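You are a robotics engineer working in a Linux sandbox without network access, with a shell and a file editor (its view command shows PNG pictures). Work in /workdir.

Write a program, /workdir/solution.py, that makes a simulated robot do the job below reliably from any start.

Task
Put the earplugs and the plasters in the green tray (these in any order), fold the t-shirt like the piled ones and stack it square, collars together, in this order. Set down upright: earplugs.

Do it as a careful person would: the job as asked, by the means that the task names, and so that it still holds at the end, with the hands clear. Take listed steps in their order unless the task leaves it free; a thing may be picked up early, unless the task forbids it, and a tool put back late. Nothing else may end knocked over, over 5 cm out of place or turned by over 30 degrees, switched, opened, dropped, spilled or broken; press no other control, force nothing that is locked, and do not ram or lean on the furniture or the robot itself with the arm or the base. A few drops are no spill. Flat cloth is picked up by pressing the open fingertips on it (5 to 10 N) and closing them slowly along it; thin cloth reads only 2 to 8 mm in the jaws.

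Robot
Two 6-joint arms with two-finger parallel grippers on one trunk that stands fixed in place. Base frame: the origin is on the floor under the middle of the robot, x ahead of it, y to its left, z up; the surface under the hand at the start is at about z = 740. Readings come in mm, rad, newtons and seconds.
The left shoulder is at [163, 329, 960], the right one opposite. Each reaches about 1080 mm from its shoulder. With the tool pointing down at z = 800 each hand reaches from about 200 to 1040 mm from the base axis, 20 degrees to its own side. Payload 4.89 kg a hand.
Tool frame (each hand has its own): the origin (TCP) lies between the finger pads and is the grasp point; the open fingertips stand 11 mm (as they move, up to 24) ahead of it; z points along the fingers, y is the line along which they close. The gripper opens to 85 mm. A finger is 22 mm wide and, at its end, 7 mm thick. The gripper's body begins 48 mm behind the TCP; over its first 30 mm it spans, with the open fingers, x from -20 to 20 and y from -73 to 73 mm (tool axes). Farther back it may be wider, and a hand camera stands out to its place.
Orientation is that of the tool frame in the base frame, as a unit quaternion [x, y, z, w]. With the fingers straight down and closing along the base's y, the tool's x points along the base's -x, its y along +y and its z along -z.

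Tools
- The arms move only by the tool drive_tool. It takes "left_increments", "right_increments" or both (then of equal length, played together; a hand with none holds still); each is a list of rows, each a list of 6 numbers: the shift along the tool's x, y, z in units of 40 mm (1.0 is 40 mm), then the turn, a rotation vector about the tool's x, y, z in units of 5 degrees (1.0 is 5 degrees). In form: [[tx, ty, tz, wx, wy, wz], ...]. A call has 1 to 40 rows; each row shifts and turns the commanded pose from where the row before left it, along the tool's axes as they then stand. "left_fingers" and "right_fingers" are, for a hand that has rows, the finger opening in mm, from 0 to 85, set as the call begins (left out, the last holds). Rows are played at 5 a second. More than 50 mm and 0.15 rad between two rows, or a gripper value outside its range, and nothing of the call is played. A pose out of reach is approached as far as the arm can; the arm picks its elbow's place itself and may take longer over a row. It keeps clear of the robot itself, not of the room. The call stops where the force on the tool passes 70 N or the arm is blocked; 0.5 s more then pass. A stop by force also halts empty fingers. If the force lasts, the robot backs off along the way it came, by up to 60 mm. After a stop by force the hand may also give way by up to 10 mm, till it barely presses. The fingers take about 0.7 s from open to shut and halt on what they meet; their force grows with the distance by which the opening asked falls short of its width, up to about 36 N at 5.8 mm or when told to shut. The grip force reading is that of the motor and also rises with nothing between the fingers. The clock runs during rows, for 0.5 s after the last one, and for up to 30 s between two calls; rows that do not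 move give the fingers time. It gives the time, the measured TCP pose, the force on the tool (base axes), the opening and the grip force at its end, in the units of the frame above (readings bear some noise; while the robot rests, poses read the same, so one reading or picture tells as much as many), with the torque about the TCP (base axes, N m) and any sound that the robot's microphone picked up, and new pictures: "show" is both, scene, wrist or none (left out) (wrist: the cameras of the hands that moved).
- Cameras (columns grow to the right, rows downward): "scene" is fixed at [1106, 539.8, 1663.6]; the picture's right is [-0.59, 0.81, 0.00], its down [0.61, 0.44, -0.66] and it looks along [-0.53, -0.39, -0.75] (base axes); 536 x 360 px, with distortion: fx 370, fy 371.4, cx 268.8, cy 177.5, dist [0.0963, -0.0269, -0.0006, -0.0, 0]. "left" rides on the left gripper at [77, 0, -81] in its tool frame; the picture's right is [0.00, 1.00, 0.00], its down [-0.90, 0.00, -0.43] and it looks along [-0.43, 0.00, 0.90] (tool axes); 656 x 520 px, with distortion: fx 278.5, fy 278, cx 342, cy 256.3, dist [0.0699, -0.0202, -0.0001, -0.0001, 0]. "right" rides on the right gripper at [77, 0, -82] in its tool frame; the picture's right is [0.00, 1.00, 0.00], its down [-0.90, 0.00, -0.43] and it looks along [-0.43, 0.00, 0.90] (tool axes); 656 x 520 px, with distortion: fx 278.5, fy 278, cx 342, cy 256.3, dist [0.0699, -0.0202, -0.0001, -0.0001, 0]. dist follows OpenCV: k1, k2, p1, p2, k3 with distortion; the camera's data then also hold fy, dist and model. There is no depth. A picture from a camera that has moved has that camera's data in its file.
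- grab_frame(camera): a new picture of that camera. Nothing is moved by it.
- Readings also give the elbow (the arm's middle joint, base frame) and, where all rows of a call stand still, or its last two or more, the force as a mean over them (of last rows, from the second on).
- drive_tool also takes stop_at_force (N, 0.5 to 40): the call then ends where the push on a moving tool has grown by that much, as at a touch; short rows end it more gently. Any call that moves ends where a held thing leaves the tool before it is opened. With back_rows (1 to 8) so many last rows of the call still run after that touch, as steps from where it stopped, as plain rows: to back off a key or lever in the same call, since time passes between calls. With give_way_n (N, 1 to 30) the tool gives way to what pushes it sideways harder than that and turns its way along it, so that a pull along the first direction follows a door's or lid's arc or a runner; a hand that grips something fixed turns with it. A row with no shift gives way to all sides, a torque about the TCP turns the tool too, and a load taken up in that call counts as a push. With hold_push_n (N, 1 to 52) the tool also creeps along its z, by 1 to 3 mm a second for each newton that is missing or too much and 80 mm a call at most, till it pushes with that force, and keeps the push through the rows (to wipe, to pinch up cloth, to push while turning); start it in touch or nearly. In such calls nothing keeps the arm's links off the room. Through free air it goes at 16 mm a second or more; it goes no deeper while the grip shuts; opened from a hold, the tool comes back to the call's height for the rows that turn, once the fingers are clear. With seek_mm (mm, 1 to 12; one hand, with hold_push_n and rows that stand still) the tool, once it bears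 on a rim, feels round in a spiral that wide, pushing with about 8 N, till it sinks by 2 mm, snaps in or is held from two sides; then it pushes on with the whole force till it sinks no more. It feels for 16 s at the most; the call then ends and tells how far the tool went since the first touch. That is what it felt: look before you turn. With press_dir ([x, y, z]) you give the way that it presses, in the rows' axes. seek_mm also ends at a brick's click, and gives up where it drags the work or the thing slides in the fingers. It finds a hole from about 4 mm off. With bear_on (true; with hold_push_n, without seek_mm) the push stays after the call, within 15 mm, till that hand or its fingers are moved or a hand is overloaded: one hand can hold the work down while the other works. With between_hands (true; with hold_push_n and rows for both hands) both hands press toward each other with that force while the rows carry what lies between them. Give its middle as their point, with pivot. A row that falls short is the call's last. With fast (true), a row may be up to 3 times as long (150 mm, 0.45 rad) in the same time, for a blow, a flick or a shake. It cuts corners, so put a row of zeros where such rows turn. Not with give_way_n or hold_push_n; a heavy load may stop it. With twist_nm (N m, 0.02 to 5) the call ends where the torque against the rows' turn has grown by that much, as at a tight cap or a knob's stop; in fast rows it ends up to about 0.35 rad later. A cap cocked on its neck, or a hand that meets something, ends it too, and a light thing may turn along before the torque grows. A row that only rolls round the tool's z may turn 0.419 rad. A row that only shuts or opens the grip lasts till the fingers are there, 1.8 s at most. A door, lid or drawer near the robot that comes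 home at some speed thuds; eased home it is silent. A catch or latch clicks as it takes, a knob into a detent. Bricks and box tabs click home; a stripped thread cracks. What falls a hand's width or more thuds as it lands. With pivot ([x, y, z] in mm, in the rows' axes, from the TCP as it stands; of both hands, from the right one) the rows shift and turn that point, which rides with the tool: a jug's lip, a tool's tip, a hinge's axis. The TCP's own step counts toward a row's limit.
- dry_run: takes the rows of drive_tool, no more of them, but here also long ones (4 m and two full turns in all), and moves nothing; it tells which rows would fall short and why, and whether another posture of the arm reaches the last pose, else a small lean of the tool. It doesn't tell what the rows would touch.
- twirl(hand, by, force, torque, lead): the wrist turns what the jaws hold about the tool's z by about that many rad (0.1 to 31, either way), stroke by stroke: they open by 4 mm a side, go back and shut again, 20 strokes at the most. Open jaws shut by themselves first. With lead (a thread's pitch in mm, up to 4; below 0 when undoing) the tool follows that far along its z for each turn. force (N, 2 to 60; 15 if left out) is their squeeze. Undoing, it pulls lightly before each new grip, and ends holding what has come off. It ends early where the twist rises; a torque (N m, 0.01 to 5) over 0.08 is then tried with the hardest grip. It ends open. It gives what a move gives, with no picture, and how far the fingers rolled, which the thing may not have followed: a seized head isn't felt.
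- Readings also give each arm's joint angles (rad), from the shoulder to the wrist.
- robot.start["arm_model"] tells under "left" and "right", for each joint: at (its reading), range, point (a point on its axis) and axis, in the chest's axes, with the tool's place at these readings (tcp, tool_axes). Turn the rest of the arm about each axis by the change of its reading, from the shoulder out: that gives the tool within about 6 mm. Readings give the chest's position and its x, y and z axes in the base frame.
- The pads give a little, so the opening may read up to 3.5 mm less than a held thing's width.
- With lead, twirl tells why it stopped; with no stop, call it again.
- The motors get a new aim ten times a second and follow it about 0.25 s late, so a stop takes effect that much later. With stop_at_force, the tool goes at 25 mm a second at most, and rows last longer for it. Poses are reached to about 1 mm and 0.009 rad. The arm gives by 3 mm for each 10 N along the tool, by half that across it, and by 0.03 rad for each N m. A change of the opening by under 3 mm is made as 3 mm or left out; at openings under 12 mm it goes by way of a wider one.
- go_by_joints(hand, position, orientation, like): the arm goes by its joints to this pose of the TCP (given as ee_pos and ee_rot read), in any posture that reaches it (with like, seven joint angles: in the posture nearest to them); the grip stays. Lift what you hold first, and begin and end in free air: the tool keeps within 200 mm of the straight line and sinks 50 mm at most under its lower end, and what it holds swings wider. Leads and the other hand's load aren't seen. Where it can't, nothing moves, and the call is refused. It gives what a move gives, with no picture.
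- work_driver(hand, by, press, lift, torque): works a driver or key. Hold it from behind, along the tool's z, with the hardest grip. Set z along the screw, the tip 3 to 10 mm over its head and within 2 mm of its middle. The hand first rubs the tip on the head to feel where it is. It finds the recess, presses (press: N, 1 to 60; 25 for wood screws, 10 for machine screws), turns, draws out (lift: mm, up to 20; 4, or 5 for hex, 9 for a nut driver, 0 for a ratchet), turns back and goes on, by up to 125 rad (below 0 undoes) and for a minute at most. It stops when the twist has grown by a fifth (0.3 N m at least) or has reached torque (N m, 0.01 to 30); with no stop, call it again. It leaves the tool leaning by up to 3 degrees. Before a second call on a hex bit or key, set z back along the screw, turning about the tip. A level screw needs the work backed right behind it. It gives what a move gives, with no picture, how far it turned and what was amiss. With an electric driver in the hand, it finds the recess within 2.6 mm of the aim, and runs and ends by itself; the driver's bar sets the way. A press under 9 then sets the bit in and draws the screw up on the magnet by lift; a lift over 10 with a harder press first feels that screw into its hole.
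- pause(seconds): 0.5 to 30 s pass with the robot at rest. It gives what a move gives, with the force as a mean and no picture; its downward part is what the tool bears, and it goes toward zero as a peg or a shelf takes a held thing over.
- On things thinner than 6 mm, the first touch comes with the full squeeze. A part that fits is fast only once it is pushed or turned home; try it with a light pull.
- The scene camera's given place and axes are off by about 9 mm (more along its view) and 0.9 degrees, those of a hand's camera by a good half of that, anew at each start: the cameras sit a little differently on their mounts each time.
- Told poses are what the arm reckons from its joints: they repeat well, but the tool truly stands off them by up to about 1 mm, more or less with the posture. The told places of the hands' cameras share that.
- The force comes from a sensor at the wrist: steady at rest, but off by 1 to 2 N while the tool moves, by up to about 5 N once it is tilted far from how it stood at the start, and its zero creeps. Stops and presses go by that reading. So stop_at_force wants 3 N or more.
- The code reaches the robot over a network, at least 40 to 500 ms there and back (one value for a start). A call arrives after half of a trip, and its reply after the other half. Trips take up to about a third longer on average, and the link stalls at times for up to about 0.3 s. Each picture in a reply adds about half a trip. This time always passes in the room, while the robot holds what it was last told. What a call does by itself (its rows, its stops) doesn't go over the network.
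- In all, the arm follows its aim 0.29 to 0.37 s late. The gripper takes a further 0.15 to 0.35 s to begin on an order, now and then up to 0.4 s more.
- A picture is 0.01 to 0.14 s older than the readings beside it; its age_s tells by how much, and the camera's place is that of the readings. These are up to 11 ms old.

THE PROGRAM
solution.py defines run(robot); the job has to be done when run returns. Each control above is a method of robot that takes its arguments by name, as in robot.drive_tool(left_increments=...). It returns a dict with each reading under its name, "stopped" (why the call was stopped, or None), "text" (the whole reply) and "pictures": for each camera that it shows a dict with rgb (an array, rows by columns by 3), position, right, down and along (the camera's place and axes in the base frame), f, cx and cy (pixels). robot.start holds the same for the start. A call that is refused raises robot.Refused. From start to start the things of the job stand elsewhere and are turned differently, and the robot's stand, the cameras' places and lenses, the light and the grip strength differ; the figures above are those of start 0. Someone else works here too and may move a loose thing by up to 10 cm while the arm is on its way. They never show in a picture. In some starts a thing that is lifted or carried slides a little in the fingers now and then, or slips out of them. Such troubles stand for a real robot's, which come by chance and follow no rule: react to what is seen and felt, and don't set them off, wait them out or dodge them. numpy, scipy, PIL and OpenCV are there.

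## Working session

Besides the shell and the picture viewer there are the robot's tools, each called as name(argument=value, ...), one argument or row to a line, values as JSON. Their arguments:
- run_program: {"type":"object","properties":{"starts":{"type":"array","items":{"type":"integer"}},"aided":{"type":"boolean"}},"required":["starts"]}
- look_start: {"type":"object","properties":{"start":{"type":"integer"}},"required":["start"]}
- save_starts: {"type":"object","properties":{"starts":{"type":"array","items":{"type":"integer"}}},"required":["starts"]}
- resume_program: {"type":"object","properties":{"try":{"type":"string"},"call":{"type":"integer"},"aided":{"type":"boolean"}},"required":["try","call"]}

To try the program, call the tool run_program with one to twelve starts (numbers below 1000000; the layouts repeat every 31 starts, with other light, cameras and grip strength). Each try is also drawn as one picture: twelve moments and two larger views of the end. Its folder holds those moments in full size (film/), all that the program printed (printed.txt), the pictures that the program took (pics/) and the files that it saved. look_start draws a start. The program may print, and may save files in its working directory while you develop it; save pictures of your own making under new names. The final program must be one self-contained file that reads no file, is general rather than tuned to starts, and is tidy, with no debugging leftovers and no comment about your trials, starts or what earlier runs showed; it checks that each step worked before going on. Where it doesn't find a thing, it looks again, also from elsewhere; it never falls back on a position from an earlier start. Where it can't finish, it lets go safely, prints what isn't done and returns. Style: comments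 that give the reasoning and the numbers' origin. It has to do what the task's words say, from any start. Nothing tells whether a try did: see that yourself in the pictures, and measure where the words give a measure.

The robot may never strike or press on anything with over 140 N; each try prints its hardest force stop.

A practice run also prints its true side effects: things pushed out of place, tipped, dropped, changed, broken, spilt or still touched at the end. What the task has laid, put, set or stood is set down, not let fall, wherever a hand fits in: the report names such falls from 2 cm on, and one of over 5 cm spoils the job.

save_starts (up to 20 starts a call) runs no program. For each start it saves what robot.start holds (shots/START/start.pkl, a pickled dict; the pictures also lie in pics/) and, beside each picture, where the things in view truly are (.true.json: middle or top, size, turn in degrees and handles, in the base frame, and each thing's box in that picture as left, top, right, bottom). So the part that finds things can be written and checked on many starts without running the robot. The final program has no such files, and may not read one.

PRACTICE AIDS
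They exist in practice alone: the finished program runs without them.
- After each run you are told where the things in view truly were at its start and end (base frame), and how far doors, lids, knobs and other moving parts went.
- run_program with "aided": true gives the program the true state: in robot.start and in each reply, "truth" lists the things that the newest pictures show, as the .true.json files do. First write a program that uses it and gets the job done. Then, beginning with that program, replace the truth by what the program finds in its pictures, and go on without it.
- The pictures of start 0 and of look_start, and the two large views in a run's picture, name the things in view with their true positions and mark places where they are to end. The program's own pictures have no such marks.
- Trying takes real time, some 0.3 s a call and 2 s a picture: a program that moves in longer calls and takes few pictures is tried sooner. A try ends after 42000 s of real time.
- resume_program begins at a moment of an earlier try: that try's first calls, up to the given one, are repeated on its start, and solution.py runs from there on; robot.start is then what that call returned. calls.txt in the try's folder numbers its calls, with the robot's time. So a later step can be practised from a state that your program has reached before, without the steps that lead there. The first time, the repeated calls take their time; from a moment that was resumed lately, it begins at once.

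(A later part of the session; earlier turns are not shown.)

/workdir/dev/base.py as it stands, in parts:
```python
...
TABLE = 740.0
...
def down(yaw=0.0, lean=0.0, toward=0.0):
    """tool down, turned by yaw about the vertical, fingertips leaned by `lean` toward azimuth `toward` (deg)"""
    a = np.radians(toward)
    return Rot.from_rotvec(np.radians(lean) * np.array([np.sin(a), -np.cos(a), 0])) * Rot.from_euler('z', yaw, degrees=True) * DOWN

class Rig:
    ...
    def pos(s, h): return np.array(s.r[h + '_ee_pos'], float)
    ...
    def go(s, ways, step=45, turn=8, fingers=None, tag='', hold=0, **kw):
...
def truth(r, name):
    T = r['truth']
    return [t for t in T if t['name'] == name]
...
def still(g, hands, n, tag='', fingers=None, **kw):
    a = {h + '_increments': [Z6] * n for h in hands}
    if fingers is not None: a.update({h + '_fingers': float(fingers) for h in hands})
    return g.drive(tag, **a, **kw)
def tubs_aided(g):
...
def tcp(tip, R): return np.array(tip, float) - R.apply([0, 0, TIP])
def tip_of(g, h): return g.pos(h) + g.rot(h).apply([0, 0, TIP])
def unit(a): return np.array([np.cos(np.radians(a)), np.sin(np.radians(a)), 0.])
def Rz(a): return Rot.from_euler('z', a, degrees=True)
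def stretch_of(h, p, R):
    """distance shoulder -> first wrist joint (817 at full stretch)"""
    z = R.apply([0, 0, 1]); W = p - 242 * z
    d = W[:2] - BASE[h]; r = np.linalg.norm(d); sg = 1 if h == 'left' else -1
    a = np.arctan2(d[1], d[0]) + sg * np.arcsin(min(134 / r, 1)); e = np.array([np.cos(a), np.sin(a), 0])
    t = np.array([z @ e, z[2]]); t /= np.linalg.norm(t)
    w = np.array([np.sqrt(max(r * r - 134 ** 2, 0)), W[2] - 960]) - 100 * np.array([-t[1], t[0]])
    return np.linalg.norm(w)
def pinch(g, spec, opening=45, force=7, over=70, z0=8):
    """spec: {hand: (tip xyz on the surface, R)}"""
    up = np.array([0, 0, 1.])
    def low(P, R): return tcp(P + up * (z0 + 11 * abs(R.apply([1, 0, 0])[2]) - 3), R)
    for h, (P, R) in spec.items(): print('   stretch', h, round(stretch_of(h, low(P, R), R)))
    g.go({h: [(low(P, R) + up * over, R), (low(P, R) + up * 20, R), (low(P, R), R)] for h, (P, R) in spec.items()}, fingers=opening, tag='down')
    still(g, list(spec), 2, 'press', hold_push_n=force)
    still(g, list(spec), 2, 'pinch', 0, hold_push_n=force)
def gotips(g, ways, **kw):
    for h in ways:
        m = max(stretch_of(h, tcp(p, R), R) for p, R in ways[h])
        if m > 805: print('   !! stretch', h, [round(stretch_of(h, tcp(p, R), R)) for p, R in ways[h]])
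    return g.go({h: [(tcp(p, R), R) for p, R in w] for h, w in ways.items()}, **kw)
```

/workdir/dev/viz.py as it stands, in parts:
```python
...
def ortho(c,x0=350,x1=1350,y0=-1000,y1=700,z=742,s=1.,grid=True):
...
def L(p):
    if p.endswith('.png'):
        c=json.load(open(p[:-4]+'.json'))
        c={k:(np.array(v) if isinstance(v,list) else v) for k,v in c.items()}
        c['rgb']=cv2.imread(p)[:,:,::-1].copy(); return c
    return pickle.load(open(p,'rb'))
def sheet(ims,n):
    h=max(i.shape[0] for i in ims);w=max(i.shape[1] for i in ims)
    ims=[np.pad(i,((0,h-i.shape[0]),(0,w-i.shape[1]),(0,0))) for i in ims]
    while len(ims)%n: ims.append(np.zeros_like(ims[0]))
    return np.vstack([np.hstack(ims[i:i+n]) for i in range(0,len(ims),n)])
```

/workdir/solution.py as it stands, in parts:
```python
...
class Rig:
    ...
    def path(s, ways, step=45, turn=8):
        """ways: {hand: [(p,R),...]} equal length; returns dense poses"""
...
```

run_program(
  starts=[29,13],
  aided=true,
)

```text
start 29: the program ran to its end; ended at 79 s after 37 calls; force stops 0; side effects: none; picture: runs/005_start29/film.png
truly, at the start (base frame, mm): earplugs middle [778.0, 359.0, 766.0], turned 62.0 degrees; green tray top [598.0, 260.0, 744.0], turned -90.0 degrees; plasters middle [745.0, -391.0, 762.0], turned -101.0 degrees; orange t-shirt middle [807.0, -79.0, 750.0], its own corners (two of the hem, then the upper outer ends) [[550.0, 106.0, 742.0], [574.0, -368.0, 750.0], [947.0, -393.0, 743.0], [871.0, 288.0, 766.0]], the middle of its top edge [1035.0, -36.0, 742.0], 70% lying open; green tray middle [598.0, 260.0, 755.0], turned -90.0 degrees; folded orange t-shirt middle [769.0, -606.0, 769.0], turned -82.0 degrees
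truly, at the end (base frame, mm): earplugs middle [598.0, 294.0, 770.0], turned 62.0 degrees; green tray top [598.0, 260.0, 744.0], turned -90.0 degrees; plasters middle [597.0, 225.0, 766.0], turned -101.0 degrees; orange t-shirt middle [799.0, -53.0, 746.0], its own corners (two of the hem, then the upper outer ends) [[674.0, -379.0, 742.0], [796.0, -418.0, 742.0], [773.0, 82.0, 741.0], [876.0, 100.0, 745.0]], the middle of its top edge [863.0, 245.0, 742.0], 54% lying open; green tray middle [598.0, 260.0, 755.0], turned -90.0 degrees
0, 747.0], [808.0, -434.0, 742.0], [778.0, 78.0, 741.0], [890.0, 89.0, 745.0]], 'lies_open': 0.47, 'neck': [900.0, 229.0, 750.0]}
#29 t=70.5 real=768 back stop=None | l [729.4, 239.4, 779.4] F[0.0, -4.8, 0.5] w4.0 g6.2 | r [620.5, -412.0, 782.3] F[0.9, 4.4, -0.5] w3.6 g33.4
    g {'centre': [798.0, -67.0, 748.0], 'corners': [[977.0, 204.0, 745.0], [738.0, 265.0, 761.0], [623.0, -426.0, 759.0], [890.0, -445.0, 754.0]], 'top_z': 776.0, 'own_corners': [[683.0, -419.0, 742.0], [803.0, -434.0, 742.0], [772.0, 76.0, 741.0], [874.0, 93.0, 745.0]], 'lies_open': 0.53, 'neck': [861.0, 236.0, 742.0]}
    g {'centre': [798.0, -67.0, 748.0], 'corners': [[977.0, 204.0, 745.0], [738.0, 265.0, 760.0], [623.0, -426.0, 759.0], [890.0, -445.0, 754.0]], 'top_z': 776.0, 'own_corners': [[683.0, -419.0, 742.0], [803.0, -434.0, 742.0], [772.0, 76.0, 741.0], [874.0, 93.0, 745.0]], 'lies_open': 0.53, 'neck': [861.0, 236.0, 742.0]}
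    g {'centre': [798.0, -67.0, 748.0], 'corners': [[977.0, 204.0, 745.0], [738.0, 265.0, 760.0], [623.0, -426.0, 759.0], [890.0, -445.0, 754.0]], 'top_z': 776.0, 'own_corners': [[683.0, -419.0, 742.0], [803.0, -434.0, 742.0], [772.0, 76.0, 741.0], [874.0, 93.0, 745.0]], 'lies_open': 0.53, 'neck': [861.0, 236.0, 742.0]}
#33 t=73.9 real=850 open stop=None | l [728.8, 240.8, 778.4] F[-0.3, -0.8, 0.7] w30.4 g0.0 | r [620.3, -412.3, 782.6] F[-0.2, 0.3, 0.0] w29.6 g0.0
#34 t=77.8 real=876  stop=None | l [656.8, 180.1, 1150.2] F[0.2, 0.3, 0.0] w30.4 g0.1 | r [660.8, -299.1, 1148.7] F[0.1, 0.3, -0.1] w29.6 g0.0
    h {'centre': [799.0, -53.0, 746.0], 'corners': [[978.0, 213.0, 742.0], [722.0, 259.0, 756.0], [590.0, -361.0, 759.0], [876.0, -432.0, 742.0]], 'top_z': 762.0, 'own_corners': [[674.0, -379.0, 742.0], [796.0, -418.0, 742.0], [773.0, 82.0, 741.0], [876.0, 100.0, 745.0]], 'lies_open': 0.54, 'neck': [863.0, 245.0, 742.0]}
    h {'centre': [799.0, -53.0, 746.0], 'corners': [[978.0, 213.0, 742.0], [722.0, 259.0, 756.0], [590.0, -361.0, 759.0], [876.0, -432.0, 742.0]], 'top_z': 762.0, 'own_corners': [[674.0, -379.0, 742.0], [796.0, -418.0, 742.0], [773.0, 82.0, 741.0], [876.0, 100.0, 745.0]], 'lies_open': 0.54, 'neck': [863.0, 245.0, 742.0]}
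    h {'centre': [799.0, -53.0, 746.0], 'corners': [[978.0, 213.0, 742.0], [722.0, 259.0, 756.0], [590.0, -361.0, 759.0], [876.0, -432.0, 742.0]], 'top_z': 762.0, 'own_corners': [[674.0, -379.0, 742.0], [796.0, -418.0, 742.0], [773.0, 82.0, 741.0], [876.0, 100.0, 745.0]], 'lies_open': 0.54, 'neck': [863.0, 245.0, 742.0]}

start 13: the program ran to its end; ended at 101 s after 40 calls; force stops 0; side effects: none; picture: runs/005_start13/film.png
truly, at the start (base frame, mm): earplugs middle [752.0, 236.0, 766.0], turned 102.0 degrees; green tray top [598.0, 210.0, 744.0], turned -90.0 degrees; plasters middle [718.0, -451.0, 762.0], turned -99.0 degrees; orange t-shirt middle [807.0, -129.0, 750.0], its own corners (two of the hem, then the upper outer ends) [[550.0, 56.0, 742.0], [574.0, -418.0, 750.0], [947.0, -443.0, 743.0], [871.0, 238.0, 766.0]], the middle of its top edge [1035.0, -86.0, 742.0], 70% lying open; green tray middle [598.0, 210.0, 755.0], turned -90.0 degrees
truly, at the end (base frame, mm): earplugs middle [598.0, 244.0, 770.0], turned 102.0 degrees; green tray top [598.0, 210.0, 744.0], turned -90.0 degrees; plasters middle [599.0, 177.0, 766.0], turned -99.0 degrees; orange t-shirt middle [800.0, -102.0, 746.0], its own corners (two of the hem, then the upper outer ends) [[673.0, -426.0, 742.0], [797.0, -469.0, 742.0], [782.0, 32.0, 741.0], [875.0, 54.0, 745.0]], the middle of its top edge [868.0, 192.0, 742.0], 54% lying open; green tray middle [598.0, 210.0, 755.0], turned -90.0 degrees
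6.0], [815.0, -480.0, 742.0], [789.0, 28.0, 741.0], [890.0, 45.0, 745.0]], 'lies_open': 0.46, 'neck': [900.0, 178.0, 745.0]}
#32 t=93.2 real=1145 back stop=None | l [728.6, 187.8, 779.6] F[0.1, -4.3, 1.9] w4.0 g8.5 | r [621.2, -459.9, 782.6] F[1.1, 4.3, -0.1] w3.5 g43.3
    g {'centre': [799.0, -116.0, 748.0], 'corners': [[979.0, 156.0, 747.0], [741.0, 213.0, 752.0], [624.0, -474.0, 760.0], [892.0, -492.0, 752.0]], 'top_z': 774.0, 'own_corners': [[683.0, -468.0, 742.0], [801.0, -481.0, 742.0], [780.0, 27.0, 741.0], [873.0, 47.0, 745.0]], 'lies_open': 0.52, 'neck': [866.0, 183.0, 742.0]}
    g {'centre': [799.0, -116.0, 748.0], 'corners': [[979.0, 156.0, 747.0], [741.0, 212.0, 752.0], [624.0, -474.0, 759.0], [892.0, -492.0, 752.0]], 'top_z': 774.0, 'own_corners': [[683.0, -468.0, 742.0], [801.0, -481.0, 742.0], [780.0, 27.0, 741.0], [873.0, 47.0, 745.0]], 'lies_open': 0.52, 'neck': [866.0, 183.0, 742.0]}
    g {'centre': [799.0, -116.0, 748.0], 'corners': [[979.0, 156.0, 747.0], [741.0, 212.0, 752.0], [624.0, -474.0, 759.0], [892.0, -492.0, 752.0]], 'top_z': 774.0, 'own_corners': [[683.0, -468.0, 742.0], [801.0, -481.0, 742.0], [780.0, 27.0, 741.0], [873.0, 47.0, 745.0]], 'lies_open': 0.52, 'neck': [866.0, 183.0, 742.0]}
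#36 t=95.9 real=1195 open stop=None | l [728.0, 189.2, 778.2] F[-0.1, -0.8, 2.5] w29.9 g0.0 | r [620.3, -460.7, 781.7] F[0.4, 0.9, 0.1] w30.4 g0.0
#37 t=99.7 real=1210  stop=None | l [656.8, 130.2, 1150.3] F[-0.1, 0.2, 0.3] w29.9 g0.1 | r [654.6, -348.9, 1150.2] F[0.0, 0.0, 0.0] w30.4 g0.0
    h {'centre': [800.0, -102.0, 746.0], 'corners': [[981.0, 165.0, 746.0], [728.0, 208.0, 752.0], [596.0, -413.0, 742.0], [879.0, -481.0, 742.0]], 'top_z': 762.0, 'own_corners': [[673.0, -426.0, 742.0], [797.0, -469.0, 742.0], [782.0, 32.0, 741.0], [875.0, 54.0, 745.0]], 'lies_open': 0.54, 'neck': [868.0, 192.0, 742.0]}
    h {'centre': [800.0, -102.0, 746.0], 'corners': [[981.0, 165.0, 746.0], [728.0, 208.0, 752.0], [596.0, -413.0, 742.0], [879.0, -481.0, 742.0]], 'top_z': 762.0, 'own_corners': [[673.0, -426.0, 742.0], [797.0, -469.0, 742.0], [782.0, 32.0, 741.0], [875.0, 54.0, 745.0]], 'lies_open': 0.54, 'neck': [868.0, 192.0, 742.0]}
    h {'centre': [800.0, -102.0, 746.0], 'corners': [[981.0, 165.0, 746.0], [728.0, 208.0, 752.0], [596.0, -413.0, 742.0], [879.0, -481.0, 742.0]], 'top_z': 762.0, 'own_corners': [[673.0, -426.0, 742.0], [797.0, -469.0, 742.0], [782.0, 32.0, 741.0], [875.0, 54.0, 745.0]], 'lies_open': 0.54, 'neck': [868.0, 192.0, 742.0]}
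```

```bash
cd /workdir; for r in 005_start29 005_start13; do stat -c '%y %n' runs/$r/solution.py runs/$r/film.png; grep -E '^#|^L|stretch' runs/$r/printed.txt | sed -E 's/stop=stopped[^|]*/STOP /' | tail -n +13| cut -c1-170; done; python3 - <<'E'
import sys;sys.path.insert(0,'dev')
from viz import *
ims=[]
for R in ['runs/005_start29/','runs/005_start13/']:
    ims+=[L(R+n+'_scene.pkl')['rgb'][:,:,::-1] for n in 'cdefgh']
cv2.imwrite('v/a.png',sheet(ims,3))
R='runs/005_start29/'
cv2.imwrite('v/b.png',np.vstack([ortho(L(R+'h_left.pkl'),550,1050,-500,400,z=746,s=.8),ortho(L(R+'h_right.pkl'),550,1050,-500,400,z=746,s=.8)]))
E
```

```text
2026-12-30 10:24:22.724107676 +0000 runs/005_start29/solution.py
1970-01-01 00:00:00.000000000 +0000 runs/005_start29/film.png
   stretch left 772
   stretch right 556
#13 t=38.7 real=83 down stop=None | l [984.8, 104.7, 770.7] F[-0.4, -0.5, 0.0] w44.8 g0.1 | r [569.6, 9.8, 766.7] F[-0.1, 0.2, 0.8] w45.2 g0.0
#14 t=39.9 real=99 press stop=None | l [987.5, 105.0, 766.8] F[-1.2, -0.7, 3.3] w44.8 g0.8 | r [570.0, 10.2, 764.3] F[-1.2, -0.5, 7.5] w45.6 g0.8
#15 t=46.0 real=240 pinch stop=None | l [989.1, 104.1, 768.7] F[-1.2, -3.0, 7.5] w5.2 g9.7 | r [570.7, 9.5, 766.6] F[-0.1, 0.5, 6.2] w4.4 g20.7
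#16 t=46.9 real=265 tight stop=None | l [989.1, 104.1, 768.7] F[-0.7, -3.1, 7.3] w5.2 g9.3 | r [570.7, 9.5, 766.6] F[0.0, 0.4, 6.1] w4.4 g21.2
#19 t=54.4 real=438 lift stop=None | l [701.6, 199.8, 1333.7] F[-0.2, -2.2, -0.4] w4.4 g6.5 | r [605.5, -366.7, 1337.3] F[-0.7, 1.2, -1.4] w3.6 g33.5
#21 t=58.3 real=512 stretch STOP | l [709.2, 242.9, 1336.5] F[-0.9, -5.6, -0.6] w4.4 g6.4 | r [599.3, -408.7, 1338.4] F[0.2, 4.4, -1.0] w3.6 g33.8
L 671.7596770339624
#25 t=64.5 real=634 out stop=None | l [1009.5, 194.6, 995.8] F[-1.2, -6.5, -0.2] w4.4 g6.7 | r [899.5, -461.5, 998.0] F[0.7, 5.6, -0.4] w3.6 g34.2
#27 t=68.2 real=712 back stop=None | l [782.8, 231.3, 837.7] F[-0.7, -4.8, 0.0] w4.0 g6.5 | r [674.1, -421.3, 840.8] F[0.6, 4.5, -0.4] w3.6 g33.4
#29 t=70.5 real=768 back stop=None | l [729.4, 239.4, 779.4] F[0.0, -4.8, 0.5] w4.0 g6.2 | r [620.5, -412.0, 782.3] F[0.9, 4.4, -0.5] w3.6 g33.4
#33 t=73.9 real=850 open stop=None | l [728.8, 240.8, 778.4] F[-0.3, -0.8, 0.7] w30.4 g0.0 | r [620.3, -412.3, 782.6] F[-0.2, 0.3, 0.0] w29.6 g0.0
#34 t=77.8 real=876  stop=None | l [656.8, 180.1, 1150.2] F[0.2, 0.3, 0.0] w30.4 g0.1 | r [660.8, -299.1, 1148.7] F[0.1, 0.3, -0.1] w29.6 g0.0
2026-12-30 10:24:22.725542326 +0000 runs/005_start13/solution.py
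1970-01-01 00:00:00.000000000 +0000 runs/005_start13/film.png
   stretch left 791
   stretch right 525
#13 t=38.2 real=84 down stop=None | l [986.0, 55.4, 770.8] F[-1.1, 0.2, 1.4] w45.1 g0.1 | r [571.0, -39.2, 768.3] F[-0.3, 0.2, 0.3] w45.1 g0.1
#14 t=39.4 real=101 press stop=None | l [987.4, 55.3, 769.1] F[-0.7, -0.7, 1.1] w45.1 g0.0 | r [571.1, -39.1, 764.7] F[-0.7, 0.1, 2.9] w45.5 g0.8
#15 t=45.4 real=233 pinch stop=None | l [989.6, 55.0, 768.8] F[-1.7, -2.3, 7.0] w4.8 g10.0 | r [571.4, -39.1, 766.9] F[0.4, -1.8, 7.0] w6.4 g5.2
#16 t=46.4 real=255 tight stop=None | l [989.6, 55.0, 768.8] F[-1.7, -2.2, 7.2] w4.8 g10.2 | r [571.4, -39.1, 766.9] F[0.3, -1.8, 7.1] w6.4 g5.0
   !! stretch left [824, 815, 786, 721]
#19 t=48.9 real=313 lift stop=None | l [986.4, 30.6, 897.9] F[-1.1, -0.8, 0.6] w4.4 g8.6 | r [526.7, -54.2, 910.5] F[-0.4, -0.2, -1.0] w3.5 g43.5
#21 t=58.0 real=500 stretch stop=None | l [913.1, 75.1, 1014.3] F[-1.2, -1.0, 1.3] w4.4 g8.7 | r [546.0, -164.9, 1024.5] F[0.1, 0.8, -1.0] w3.5 g44.1
#22 t=66.8 real=662 stretch stop=None | l [838.7, 122.0, 1132.6] F[-0.6, -1.1, 0.9] w4.0 g8.0 | r [564.9, -275.6, 1139.3] F[0.5, 0.8, -1.8] w3.5 g43.7
#23 t=75.6 real=824 stretch stop=None | l [764.9, 168.1, 1249.2] F[-0.6, -2.3, 1.7] w4.0 g7.9 | r [583.8, -384.0, 1253.2] F[0.7, 1.6, -1.5] w3.5 g44.5
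#24 t=81.6 real=925 stretch STOP | l [718.7, 194.0, 1320.0] F[-1.6, -4.5, 1.6] w4.0 g7.9 | r [593.6, -450.6, 1323.4] F[1.7, 5.1, -0.7] w3.5 g43.9
L 667.5229503348714
#28 t=87.2 real=1031 out stop=None | l [1013.7, 146.1, 998.2] F[-1.5, -6.5, 2.5] w4.0 g7.8 | r [902.2, -504.1, 997.7] F[1.5, 6.3, 0.0] w3.5 g44.3
#30 t=91.1 real=1107 back stop=None | l [783.4, 179.6, 839.4] F[-0.5, -4.8, 1.5] w4.0 g8.0 | r [673.7, -467.2, 841.9] F[1.0, 4.9, -0.5] w3.5 g43.8
#32 t=93.2 real=1145 back stop=None | l [728.6, 187.8, 779.6] F[0.1, -4.3, 1.9] w4.0 g8.5 | r [621.2, -459.9, 782.6] F[1.1, 4.3, -0.1] w3.5 g43.3
#36 t=95.9 real=1195 open stop=None | l [728.0, 189.2, 778.2] F[-0.1, -0.8, 2.5] w29.9 g0.0 | r [620.3, -460.7, 781.7] F[0.4, 0.9, 0.1] w30.4 g0.0
#37 t=99.7 real=1210  stop=None | l [656.8, 130.2, 1150.3] F[-0.1, 0.2, 0.3] w29.9 g0.1 | r [654.6, -348.9, 1150.2] F[0.0, 0.0, 0.0] w30.4 g0.0
```

View /workdir/v/a.png

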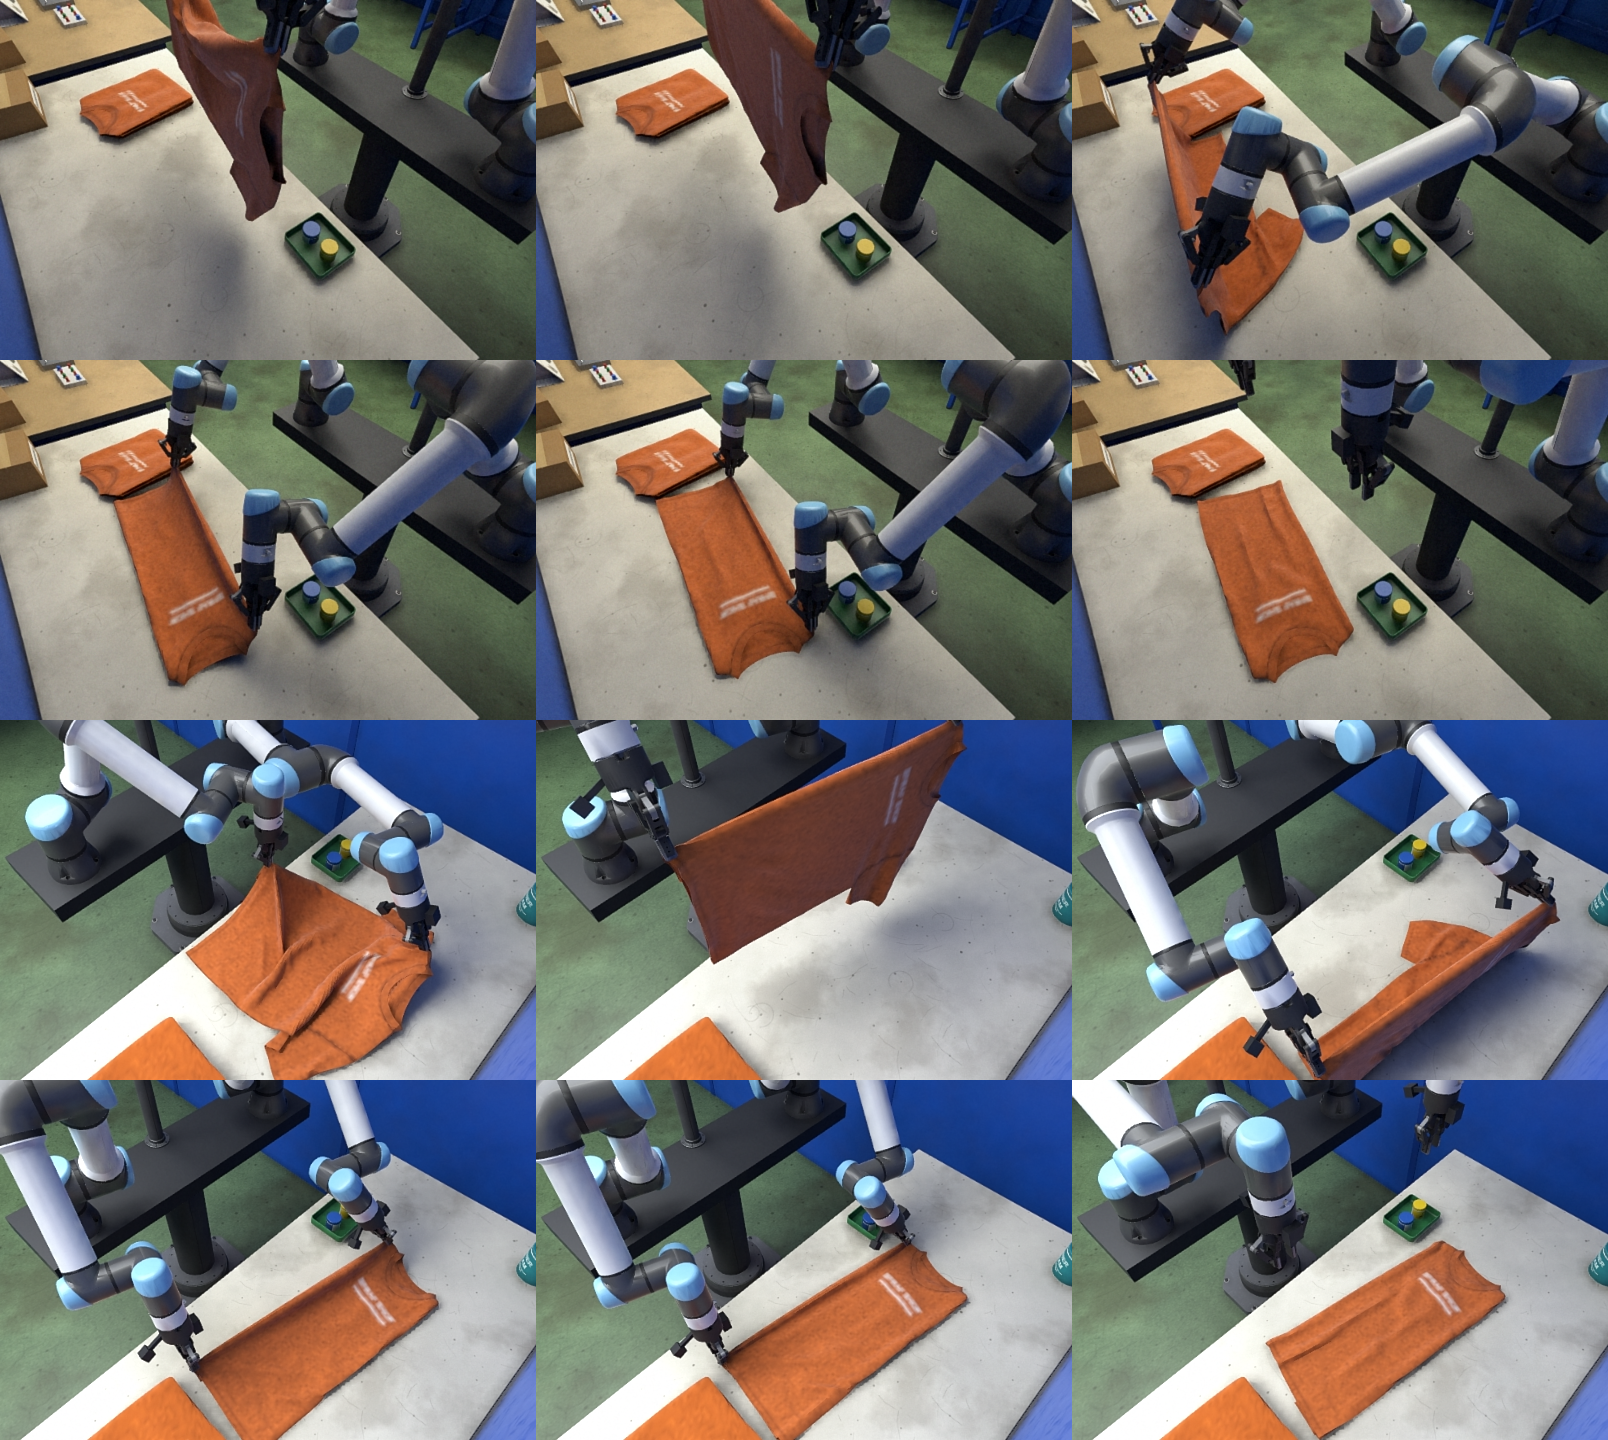

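View /workdir/v/b.png

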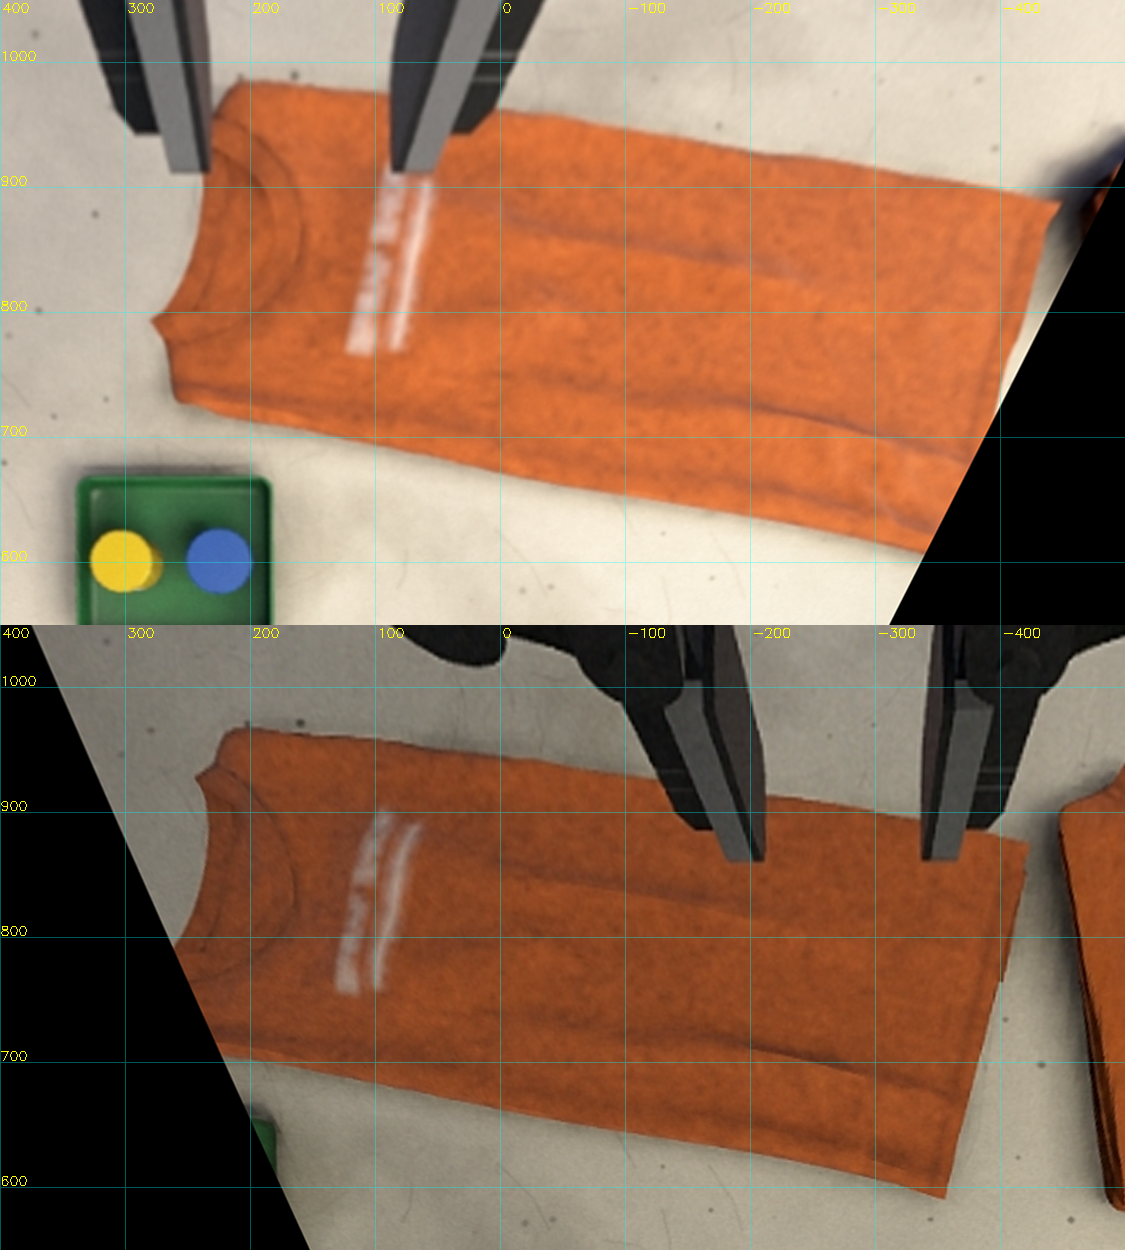

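```bash
cd /workdir; stat -c '%y %n' runs/005_start*/printed.txt runs/005_start*/a*.pkl runs/005_start*/b_left.pkl runs/005_start*/h_left.pkl 2>/dev/null; grep -E "^    [d-h] " runs/005_start29/printed.txt | sed -E "s/'corners.*'top_z/ top_z/" | uniq | cut -c1-260; python3 - <<'E'
import sys;sys.path.insert(0,'dev')
from viz import *
R='runs/005_start29/'
ims=[L(R+n+'.pkl')['rgb'][:,:,::-1] for n in ['b_left','d_left','g_left','b_right','d_right','g_right']]
cv2.imwrite('v/a.png',cv2.resize(sheet(ims,3),None,fx=.75,fy=.75,interpolation=cv2.INTER_AREA))
E
```

```text
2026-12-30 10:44:38.908090596 +0000 runs/005_start13/printed.txt
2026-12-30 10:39:06.411085934 +0000 runs/005_start29/printed.txt
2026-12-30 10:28:44.326827243 +0000 runs/005_start13/b_left.pkl
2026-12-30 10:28:57.495183409 +0000 runs/005_start29/b_left.pkl
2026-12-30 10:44:37.135203912 +0000 runs/005_start13/h_left.pkl
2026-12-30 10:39:04.293217901 +0000 runs/005_start29/h_left.pkl
    d {'centre': [676.0, -47.0, 1150.0],  top_z': 1333.0, 'own_corners': [[604.0, -407.0, 1248.0], [620.0, -404.0, 957.0], [735.0, 107.0, 840.0], [688.0, 128.0, 1141.0]], 'lies_open': 0.09, 'neck': [721.0, 260.0, 1187.0]}
    d {'centre': [676.0, -47.0, 1150.0],  top_z': 1333.0, 'own_corners': [[604.0, -407.0, 1248.0], [621.0, -403.0, 957.0], [735.0, 108.0, 840.0], [688.0, 128.0, 1141.0]], 'lies_open': 0.09, 'neck': [722.0, 260.0, 1187.0]}
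    e {'centre': [945.0, -92.0, 846.0],  top_z': 994.0, 'own_corners': [[907.0, -459.0, 910.0], [808.0, -434.0, 742.0], [778.0, 78.0, 741.0], [982.0, 79.0, 805.0]], 'lies_open': 0.33, 'neck': [1025.0, 208.0, 852.0]}
    f {'centre': [828.0, -73.0, 763.0],  top_z': 834.0, 'own_corners': [[683.0, -420.0, 747.0], [808.0, -434.0, 742.0], [778.0, 78.0, 741.0], [890.0, 89.0, 745.0]], 'lies_open': 0.47, 'neck': [900.0, 229.0, 750.0]}
    g {'centre': [798.0, -67.0, 748.0],  top_z': 776.0, 'own_corners': [[683.0, -419.0, 742.0], [803.0, -434.0, 742.0], [772.0, 76.0, 741.0], [874.0, 93.0, 745.0]], 'lies_open': 0.53, 'neck': [861.0, 236.0, 742.0]}
    h {'centre': [799.0, -53.0, 746.0],  top_z': 762.0, 'own_corners': [[674.0, -379.0, 742.0], [796.0, -418.0, 742.0], [773.0, 82.0, 741.0], [876.0, 100.0, 745.0]], 'lies_open': 0.54, 'neck': [863.0, 245.0, 742.0]}
```

View /workdir/v/a.png

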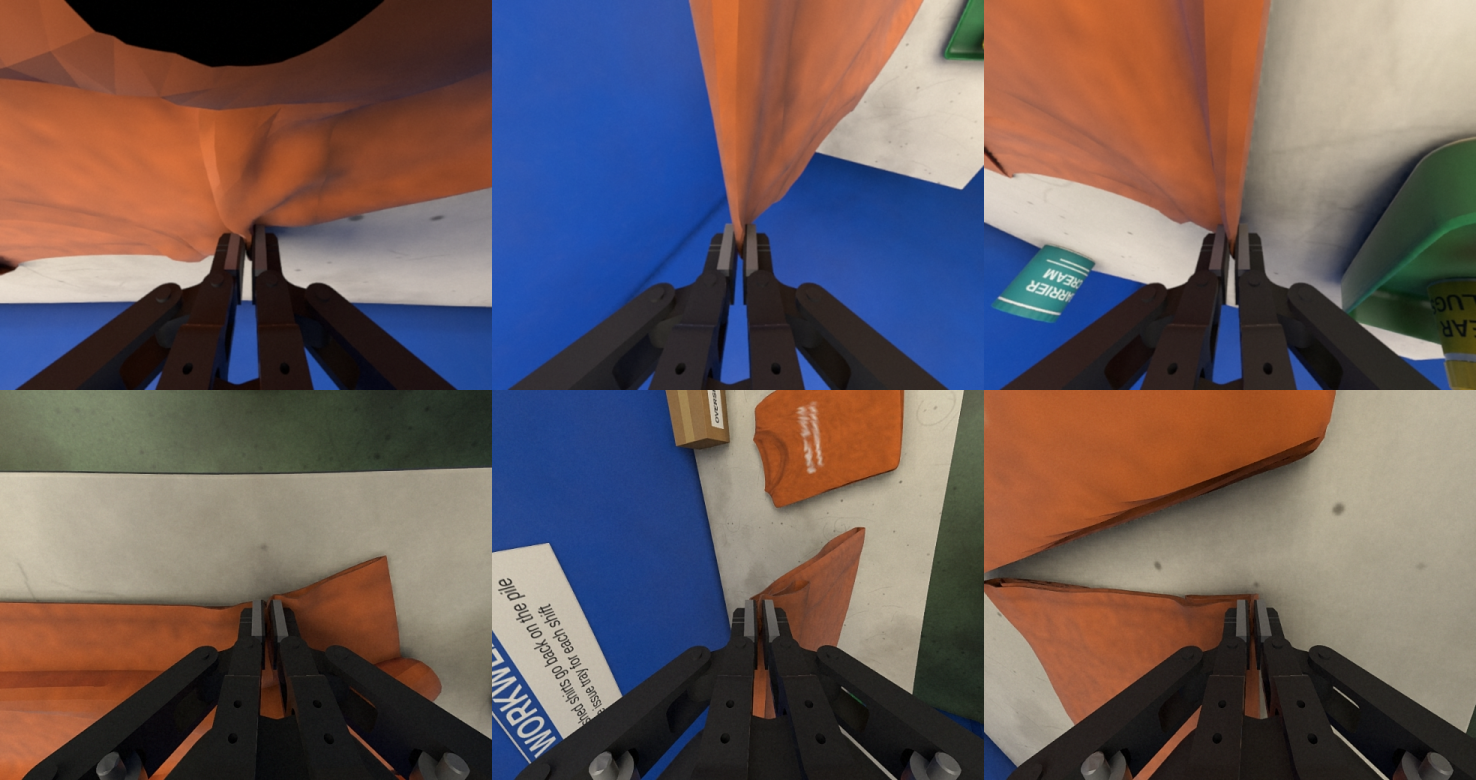

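```bash
cd /workdir; cat >> dev/base.py <<'E'

UP = np.array([0, 0, 1.])
def shirt(g, cam='scene', name=None):
    r = g.robot.grab_frame(camera=cam); g.n += 1
    p = r['pictures'][cam]
    if name: pickle.dump(dict(p, truth=r.get('truth')), open(f'{name}_{cam}.pkl', 'wb'))
    t = truth(r, 'orange t-shirt')
    if t: print('   ', name, {k: v for k, v in t[0].items() if k not in ('box', 'name')})
    return (t[0] if t else None), r
def op1(g, c):
    O = c + [-322, 0, 0]
    S = c + [190, 184, 0]; H = c + [-237, 83, 0]
    R0 = {'left': down(0, 28, 0), 'right': down(0)}
    pinch(g, {'left': (S, R0['left']), 'right': (H, R0['right'])})
    def line(M, psi, L, roll):
        d = unit(psi); Q = Rot.from_rotvec(-np.radians(roll) * d) * Rz(psi)
        return {'left': (M + d * L / 2, Q * R0['left']), 'right': (M - d * L / 2, Q * R0['right'])}
    def run_lines(ls, **kw):
        gotips(g, {h: [l[h] for l in ls] for h in R0}, **kw)
    psi = 83.; F = O + [175, 10, 0]; n = unit(psi - 90)
    M0 = (S + H) / 2
    run_lines([line(M0 + [-45, -10, 130], 14, 470, 0), line(M0 + [-90, -60, 330], 35, 540, 10), line(F + [30, -40, 480], 60, 580, 25), line(F + UP * 560, psi, 620, 35)], step=42, tag='lift')
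    run_lines([line(F + UP * 560, psi, 660, 35)], step=5, stop_at_force=3.5, tag='stretch')
    L = np.linalg.norm(tip_of(g, 'left') - tip_of(g, 'right')); print('L', L)
    def sh(s, h, roll, dpsi=0, dL=0): return line(F + n * s + UP * h, psi + dpsi, L + dL, roll)
    run_lines([sh(15, 535, 35, -6), sh(310, 240, 45, -6), sh(240, 225, 40, -5), sh(150, 165, 30, -3), sh(70, 80, 20, -1, -10), sh(15, 18, 15, 0, -38)], step=26, tag='lay')
    still(g, ['left', 'right'], 2, 'open', 30)
    g.go({h: [(g.pos(h) + UP * 120, None)] for h in R0})
def op2_pick(g):
    t, _ = shirt(g, 'scene', 'strip')
    C = np.array(t['corners']); C[:, 2] = TABLE; neck = np.array(t['neck']); neck[2] = TABLE
    o = np.argsort(C[:, 1]); hem = C[o[:2]]; top = C[o[2:]]
    hem = hem[np.argsort(hem[:, 0])]; top = top[np.argsort(top[:, 0])]
    a = top.mean(0) - hem.mean(0); a /= np.linalg.norm(a); n = np.array([a[1], -a[0], 0]); psi = np.degrees(np.arctan2(a[1], a[0]))
    print('widths', np.linalg.norm(hem[0] - hem[1]), np.linalg.norm(top[0] - top[1]), 'len', (neck - hem.mean(0)) @ a, 'psi', psi)
    def at(i):
        k = ((neck - hem[i]) @ a - 345) / ((top[i] - hem[i]) @ a)
        return hem[i] + k * (top[i] - hem[i])
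    PL = at(0) + 14 * n + UP * 4; PR = at(1) - 14 * n + UP * 4
    R0 = {'left': down(psi - 90), 'right': down(psi - 90, 18, psi - 90)}
    pinch(g, {'left': (PL, R0['left']), 'right': (PR, R0['right'])}, over=80)
    W = np.linalg.norm(PL - PR) + 6
    def line(M, ps, roll):
        """ps: azimuth of the collar direction"""
        d = unit(ps + 90); Q = Rot.from_rotvec(-np.radians(roll) * d) * Rz(ps - psi)
        return {'left': (M + d * W / 2, Q * R0['left']), 'right': (M - d * W / 2, Q * R0['right'])}
    return line, (PL + PR) / 2, psi
E
cat > dev/e4.py <<'E'
def run(robot):
    import os
    V = {6: 'A', 4: 'B', 29: 'C', 8: 'D', 9: 'E', 26: 'F'}[int(os.getcwd().split('start')[-1])]
    print('variant', V)
    g = Rig(robot)
    c = np.array(truth(robot.start, 'orange t-shirt')[0]['centre']); c[2] = TABLE
    tubs_aided(g)
    g.go({'right': [([c[0] - 100, c[1] - 540, 1100], down())]}, fingers=85)
    _, r = shirt(g, 'right', 'pile')
    pt = max(truth(r, 'folded orange t-shirt'), key=lambda t: t['centre'][2]); print(pt)
    P = np.array(pt['centre']); P[2] = TABLE; ya = pt['yaw'] + 90; e1 = unit(ya); e2 = unit(ya + 90)
    if V == 'E':
        R = down(ya + 90)
        q = P - e2 * 185
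        gotips(g, {'right': [(q + UP * 100, R), (q + UP * 0, R)]}, fingers=85)
        gotips(g, {'right': [(q + e2 * 100, R)]}, step=5, stop_at_force=12, tag='push')
        print(g.r['text'])
        if not g.r['stopped']:
            gotips(g, {'right': [(q + e2 * 130, R)]}, step=15, tag='push', hold=0)
        g.go({'right': [(g.pos('right') - e2 * 20, None), (g.pos('right') - e2 * 20 + UP * 300, down())]})
        _, r = shirt(g, 'right', 'pile2'); print(truth(r, 'folded orange t-shirt'))
        gotips(g, {'right': [(P + UP * 60, down())]}, fingers=0)
        gotips(g, {'right': [(P + UP * 20, down())]}, step=3, stop_at_force=8, tag='top')
        g.go({'right': [(g.pos('right') + UP * 100, None)]})
        return
    g.go({'right': [([c[0] - 220, c[1] - 100, 950], down())]})
    op1(g, c)
    line, M0, psi = op2_pick(g)
    def run_lines(ls, **kw): gotips(g, {h: [l[h] for l in ls] for h in ('left', 'right')}, **kw)
    def lay(N, ps, z=0, endroll=30):
        d = unit(ps)
        run_lines([line(M0 + UP * 200, psi, 10), line(M0 + UP * 380, psi - 10, 25), line(N + d * 345 + UP * (370 + z), ps, 55)], step=35, tag='lift2')
        shirt(g, 'scene', 'hang')
        run_lines([line(N + d * 335 + UP * (310 + z), ps, 55), line(N + d * 120 + UP * (120 + z), ps, 45), line(N + d * 12 + UP * (28 + z), ps, endroll)], step=26, tag='lay2')
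    def watch():
        g.go({'left': [(g.pos('left') + UP * 120, None), (np.array([c[0] - 200, max(c[1] - 180, -150), 1150]), down(-60, 10, -60))]})
    def finish(Rr=None):
        still(g, ['right'], 2, 'open', 40)
        g.go({'right': [(g.pos('right') + UP * 120, None), ([P[0] - 90, P[1], 1130], down(ya))]}, fingers=40)
        still(g, ['right'], 2, 'open', 85)
        shirt(g, 'right', 'end'); shirt(g, 'left', 'end'); shirt(g, 'scene', 'end')
    N = P - e1 * 180
    if V in 'ABDF':
        off = {'A': 330, 'B': 200, 'D': 350, 'F': 330}[V]; z = 35 if V == 'B' else 0
        lay(N + e2 * off - e1 * (40 if V == 'B' else 0), ya, z)
        still(g, ['left', 'right'], 2, 'open', 35)
        g.go({'left': [(g.pos('left') + UP * 120, None), (np.array([c[0] - 200, c[1] - 50, 1150]), down(-60, 10, -60))], 'right': [(g.pos('right') + UP * 120, None), (P - e1 * 120 + e2 * 120 + UP * 300, down(ya))]})
        t, _ = shirt(g, 'left', 'packet'); shirt(g, 'scene', 'packet')
        C = np.array(t['corners']); C[:, 2] = TABLE
        if V in 'ABF':
            E = C[np.argsort(C @ e2)[:2]].mean(0)
            R = down(ya) if V != 'B' else down(ya - 90)
            Q = E + e2 * (14 if V == 'B' else 18) + UP * (z + 12)
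            pinch(g, {'right': (Q, R)}, opening=45 if V == 'B' else 65, over=100)
            T = P - e2 * 125 - e1 * 10
            if V == 'A':
                gotips(g, {'right': [(Q + UP * 110 - e2 * 10, R)]}, step=25)
                shirt(g, 'scene', 'm1'); shirt(g, 'left', 'm1')
                gotips(g, {'right': [(T + e2 * 120 + UP * 140, R)]}, step=25)
                shirt(g, 'scene', 'm2'); shirt(g, 'left', 'm2')
                gotips(g, {'right': [(T + e2 * 50 + UP * 110, R), (T + UP * 60, down(ya, 25, ya + 90))]}, step=25)
            if V == 'B':
                gotips(g, {'right': [(Q + UP * 25, R), ((T + Q) / 2 * [1, 1, 0] + UP * (TABLE + 70), R)]}, step=20)
                shirt(g, 'scene', 'm1'); shirt(g, 'left', 'm1')
                gotips(g, {'right': [(T + UP * 60, R)]}, step=20)
            if V == 'F':
                gotips(g, {'right': [(Q + UP * 340 + e2 * 60, R)]}, step=30)
                shirt(g, 'scene', 'm1'); shirt(g, 'left', 'm1')
                gotips(g, {'right': [(T + e2 * 300 + UP * 300, R), (T + e2 * 130 + UP * 170, R)]}, step=25)
                shirt(g, 'scene', 'm2'); shirt(g, 'left', 'm2')
                gotips(g, {'right': [(T + UP * 60, down(ya, 25, ya + 90))]}, step=25)
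        if V == 'D':
            E = C[np.argsort(C @ e1)[:2]].mean(0)
            R = down(ya + 90); Q = E + e1 * 18 + UP * 12
            pinch(g, {'right': (Q, R)}, opening=65, over=100)
            R2 = down(ya + 90, 35, ya)
            gotips(g, {'right': [(Q + UP * 420 + e1 * 200, R2)]}, step=30)
            shirt(g, 'scene', 'm1'); shirt(g, 'left', 'm1')
            gotips(g, {'right': [(N + e1 * 390 + UP * 420, R2), (N + e1 * 350 + UP * 350, R2), (N + e1 * 150 + UP * 180, R2)]}, step=27)
            shirt(g, 'scene', 'm2'); shirt(g, 'left', 'm2')
            gotips(g, {'right': [(N + e1 * 12 + UP * 62, down(ya + 90, 30, ya))]}, step=25)
        shirt(g, 'left', 'm3')
        finish()
    if V == 'C':
        # two hands lay it slantwise on to the pile, the right one goes on alone
        ps = ya + 35; d = unit(ps)
        Nn = N + e1 * 130 + e2 * 150
        lay(Nn, ps, 45, 45)
        shirt(g, 'scene', 'packet')
        still(g, ['left'], 2, 'open', 35)
        g.go({'left': [(g.pos('left') + UP * 120 + [-40, 60, 0], None), (np.array([c[0] - 200, c[1] - 50, 1150]), down(-60, 10, -60))]})
        shirt(g, 'left', 'm1'); shirt(g, 'scene', 'm1')
        T = N - e2 * 124 + e1 * 12
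        R1 = line(Nn, ya + 15, 30)['right'][1]; R2 = line(Nn, ya, 30)['right'][1]
        gotips(g, {'right': [(T + e1 * 170 + e2 * 20 + UP * 90, R1)]}, step=22)
        shirt(g, 'left', 'm2'); shirt(g, 'scene', 'm2')
        gotips(g, {'right': [(T + UP * 62, R2)]}, step=22)
        shirt(g, 'left', 'm3')
        finish()
E
cat dev/base.py dev/e4.py > solution.py; python3 - <<'E'
exec(open('solution.py').read())
# reach check of the planned two-hand lay-downs
for V,c,Pp,ya in (('A',[757,21],[-45,-545],0),('B',[757,71],[-45,-545],0),('C',[807,-79],[-38,-527],8),('D',[807,21],[-45,-545],0)):
    c=np.array(c+[740.]);P=c+(Pp+[0]);e1=unit(ya);e2=unit(ya+90);N=P-e1*180;psi=83;W=255
    R0 = {'left': down(psi - 90), 'right': down(psi - 90, 18, psi - 90)}
    def line(M, ps, roll):
        d = unit(ps + 90); Q = Rot.from_rotvec(-np.radians(roll) * d) * Rz(ps - psi)
        return {'left': (M + d * W / 2, Q * R0['left']), 'right': (M - d * W / 2, Q * R0['right'])}
    ps=ya
    if V=='C': ps=ya+35;N=N+e1*130+e2*150
    else: N=N+e2*{'A':330,'B':200,'D':350}[V]-e1*(40 if V=='B' else 0)
    d=unit(ps)
    for l in [line(N + d * 345 + UP * 400, ps, 55),line(N + d * 335 + UP * 340, ps, 55), line(N + d * 120 + UP * 150, ps, 45), line(N + d * 12 + UP * 50, ps, 30)]:
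        print(V,[(np.round(p),round(stretch_of(h,tcp(p,R),R))) for h,(p,R) in l.items()])
print(R0['left'].apply([0,1,0]))
E
```

```text
A [(array([ 877.,  -66., 1140.]), 742), (array([ 877., -322., 1140.]), 614)]
A [(array([ 867.,  -66., 1080.]), 716), (array([ 867., -322., 1080.]), 583)]
A [(array([652., -66., 890.]), 542), (array([ 652., -322.,  890.]), 360)]
A [(array([544., -66., 790.]), 493), (array([ 544., -322.,  790.]), 289)]
B [(array([ 837., -146., 1140.]), 764), (array([ 837., -402., 1140.]), 561)]
B [(array([ 827., -146., 1080.]), 739), (array([ 827., -402., 1080.]), 529)]
B [(array([ 612., -146.,  890.]), 581), (array([ 612., -402.,  890.]), 295)]
B [(array([ 504., -146.,  790.]), 539), (array([ 504., -402.,  790.]), 220)]
C [(array([ 864., -136., 1140.]), 904), (array([1038., -322., 1140.]), 740)]
C [(array([ 857., -143., 1080.]), 885), (array([1031., -329., 1080.]), 715)]
C [(array([ 699., -289.,  890.]), 876), (array([ 873., -476.,  890.]), 548)]
C [(array([ 620., -363.,  790.]), 883), (array([ 794., -549.,  790.]), 503)]
D [(array([ 927.,  -46., 1140.]), 770), (array([ 927., -302., 1140.]), 664)]
D [(array([ 917.,  -46., 1080.]), 744), (array([ 917., -302., 1080.]), 635)]
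D [(array([702., -46., 890.]), 563), (array([ 702., -302.,  890.]), 415)]
D [(array([594., -46., 790.]), 510), (array([ 594., -302.,  790.]), 345)]
[0.12186934 0.99254615 0.        ]
```

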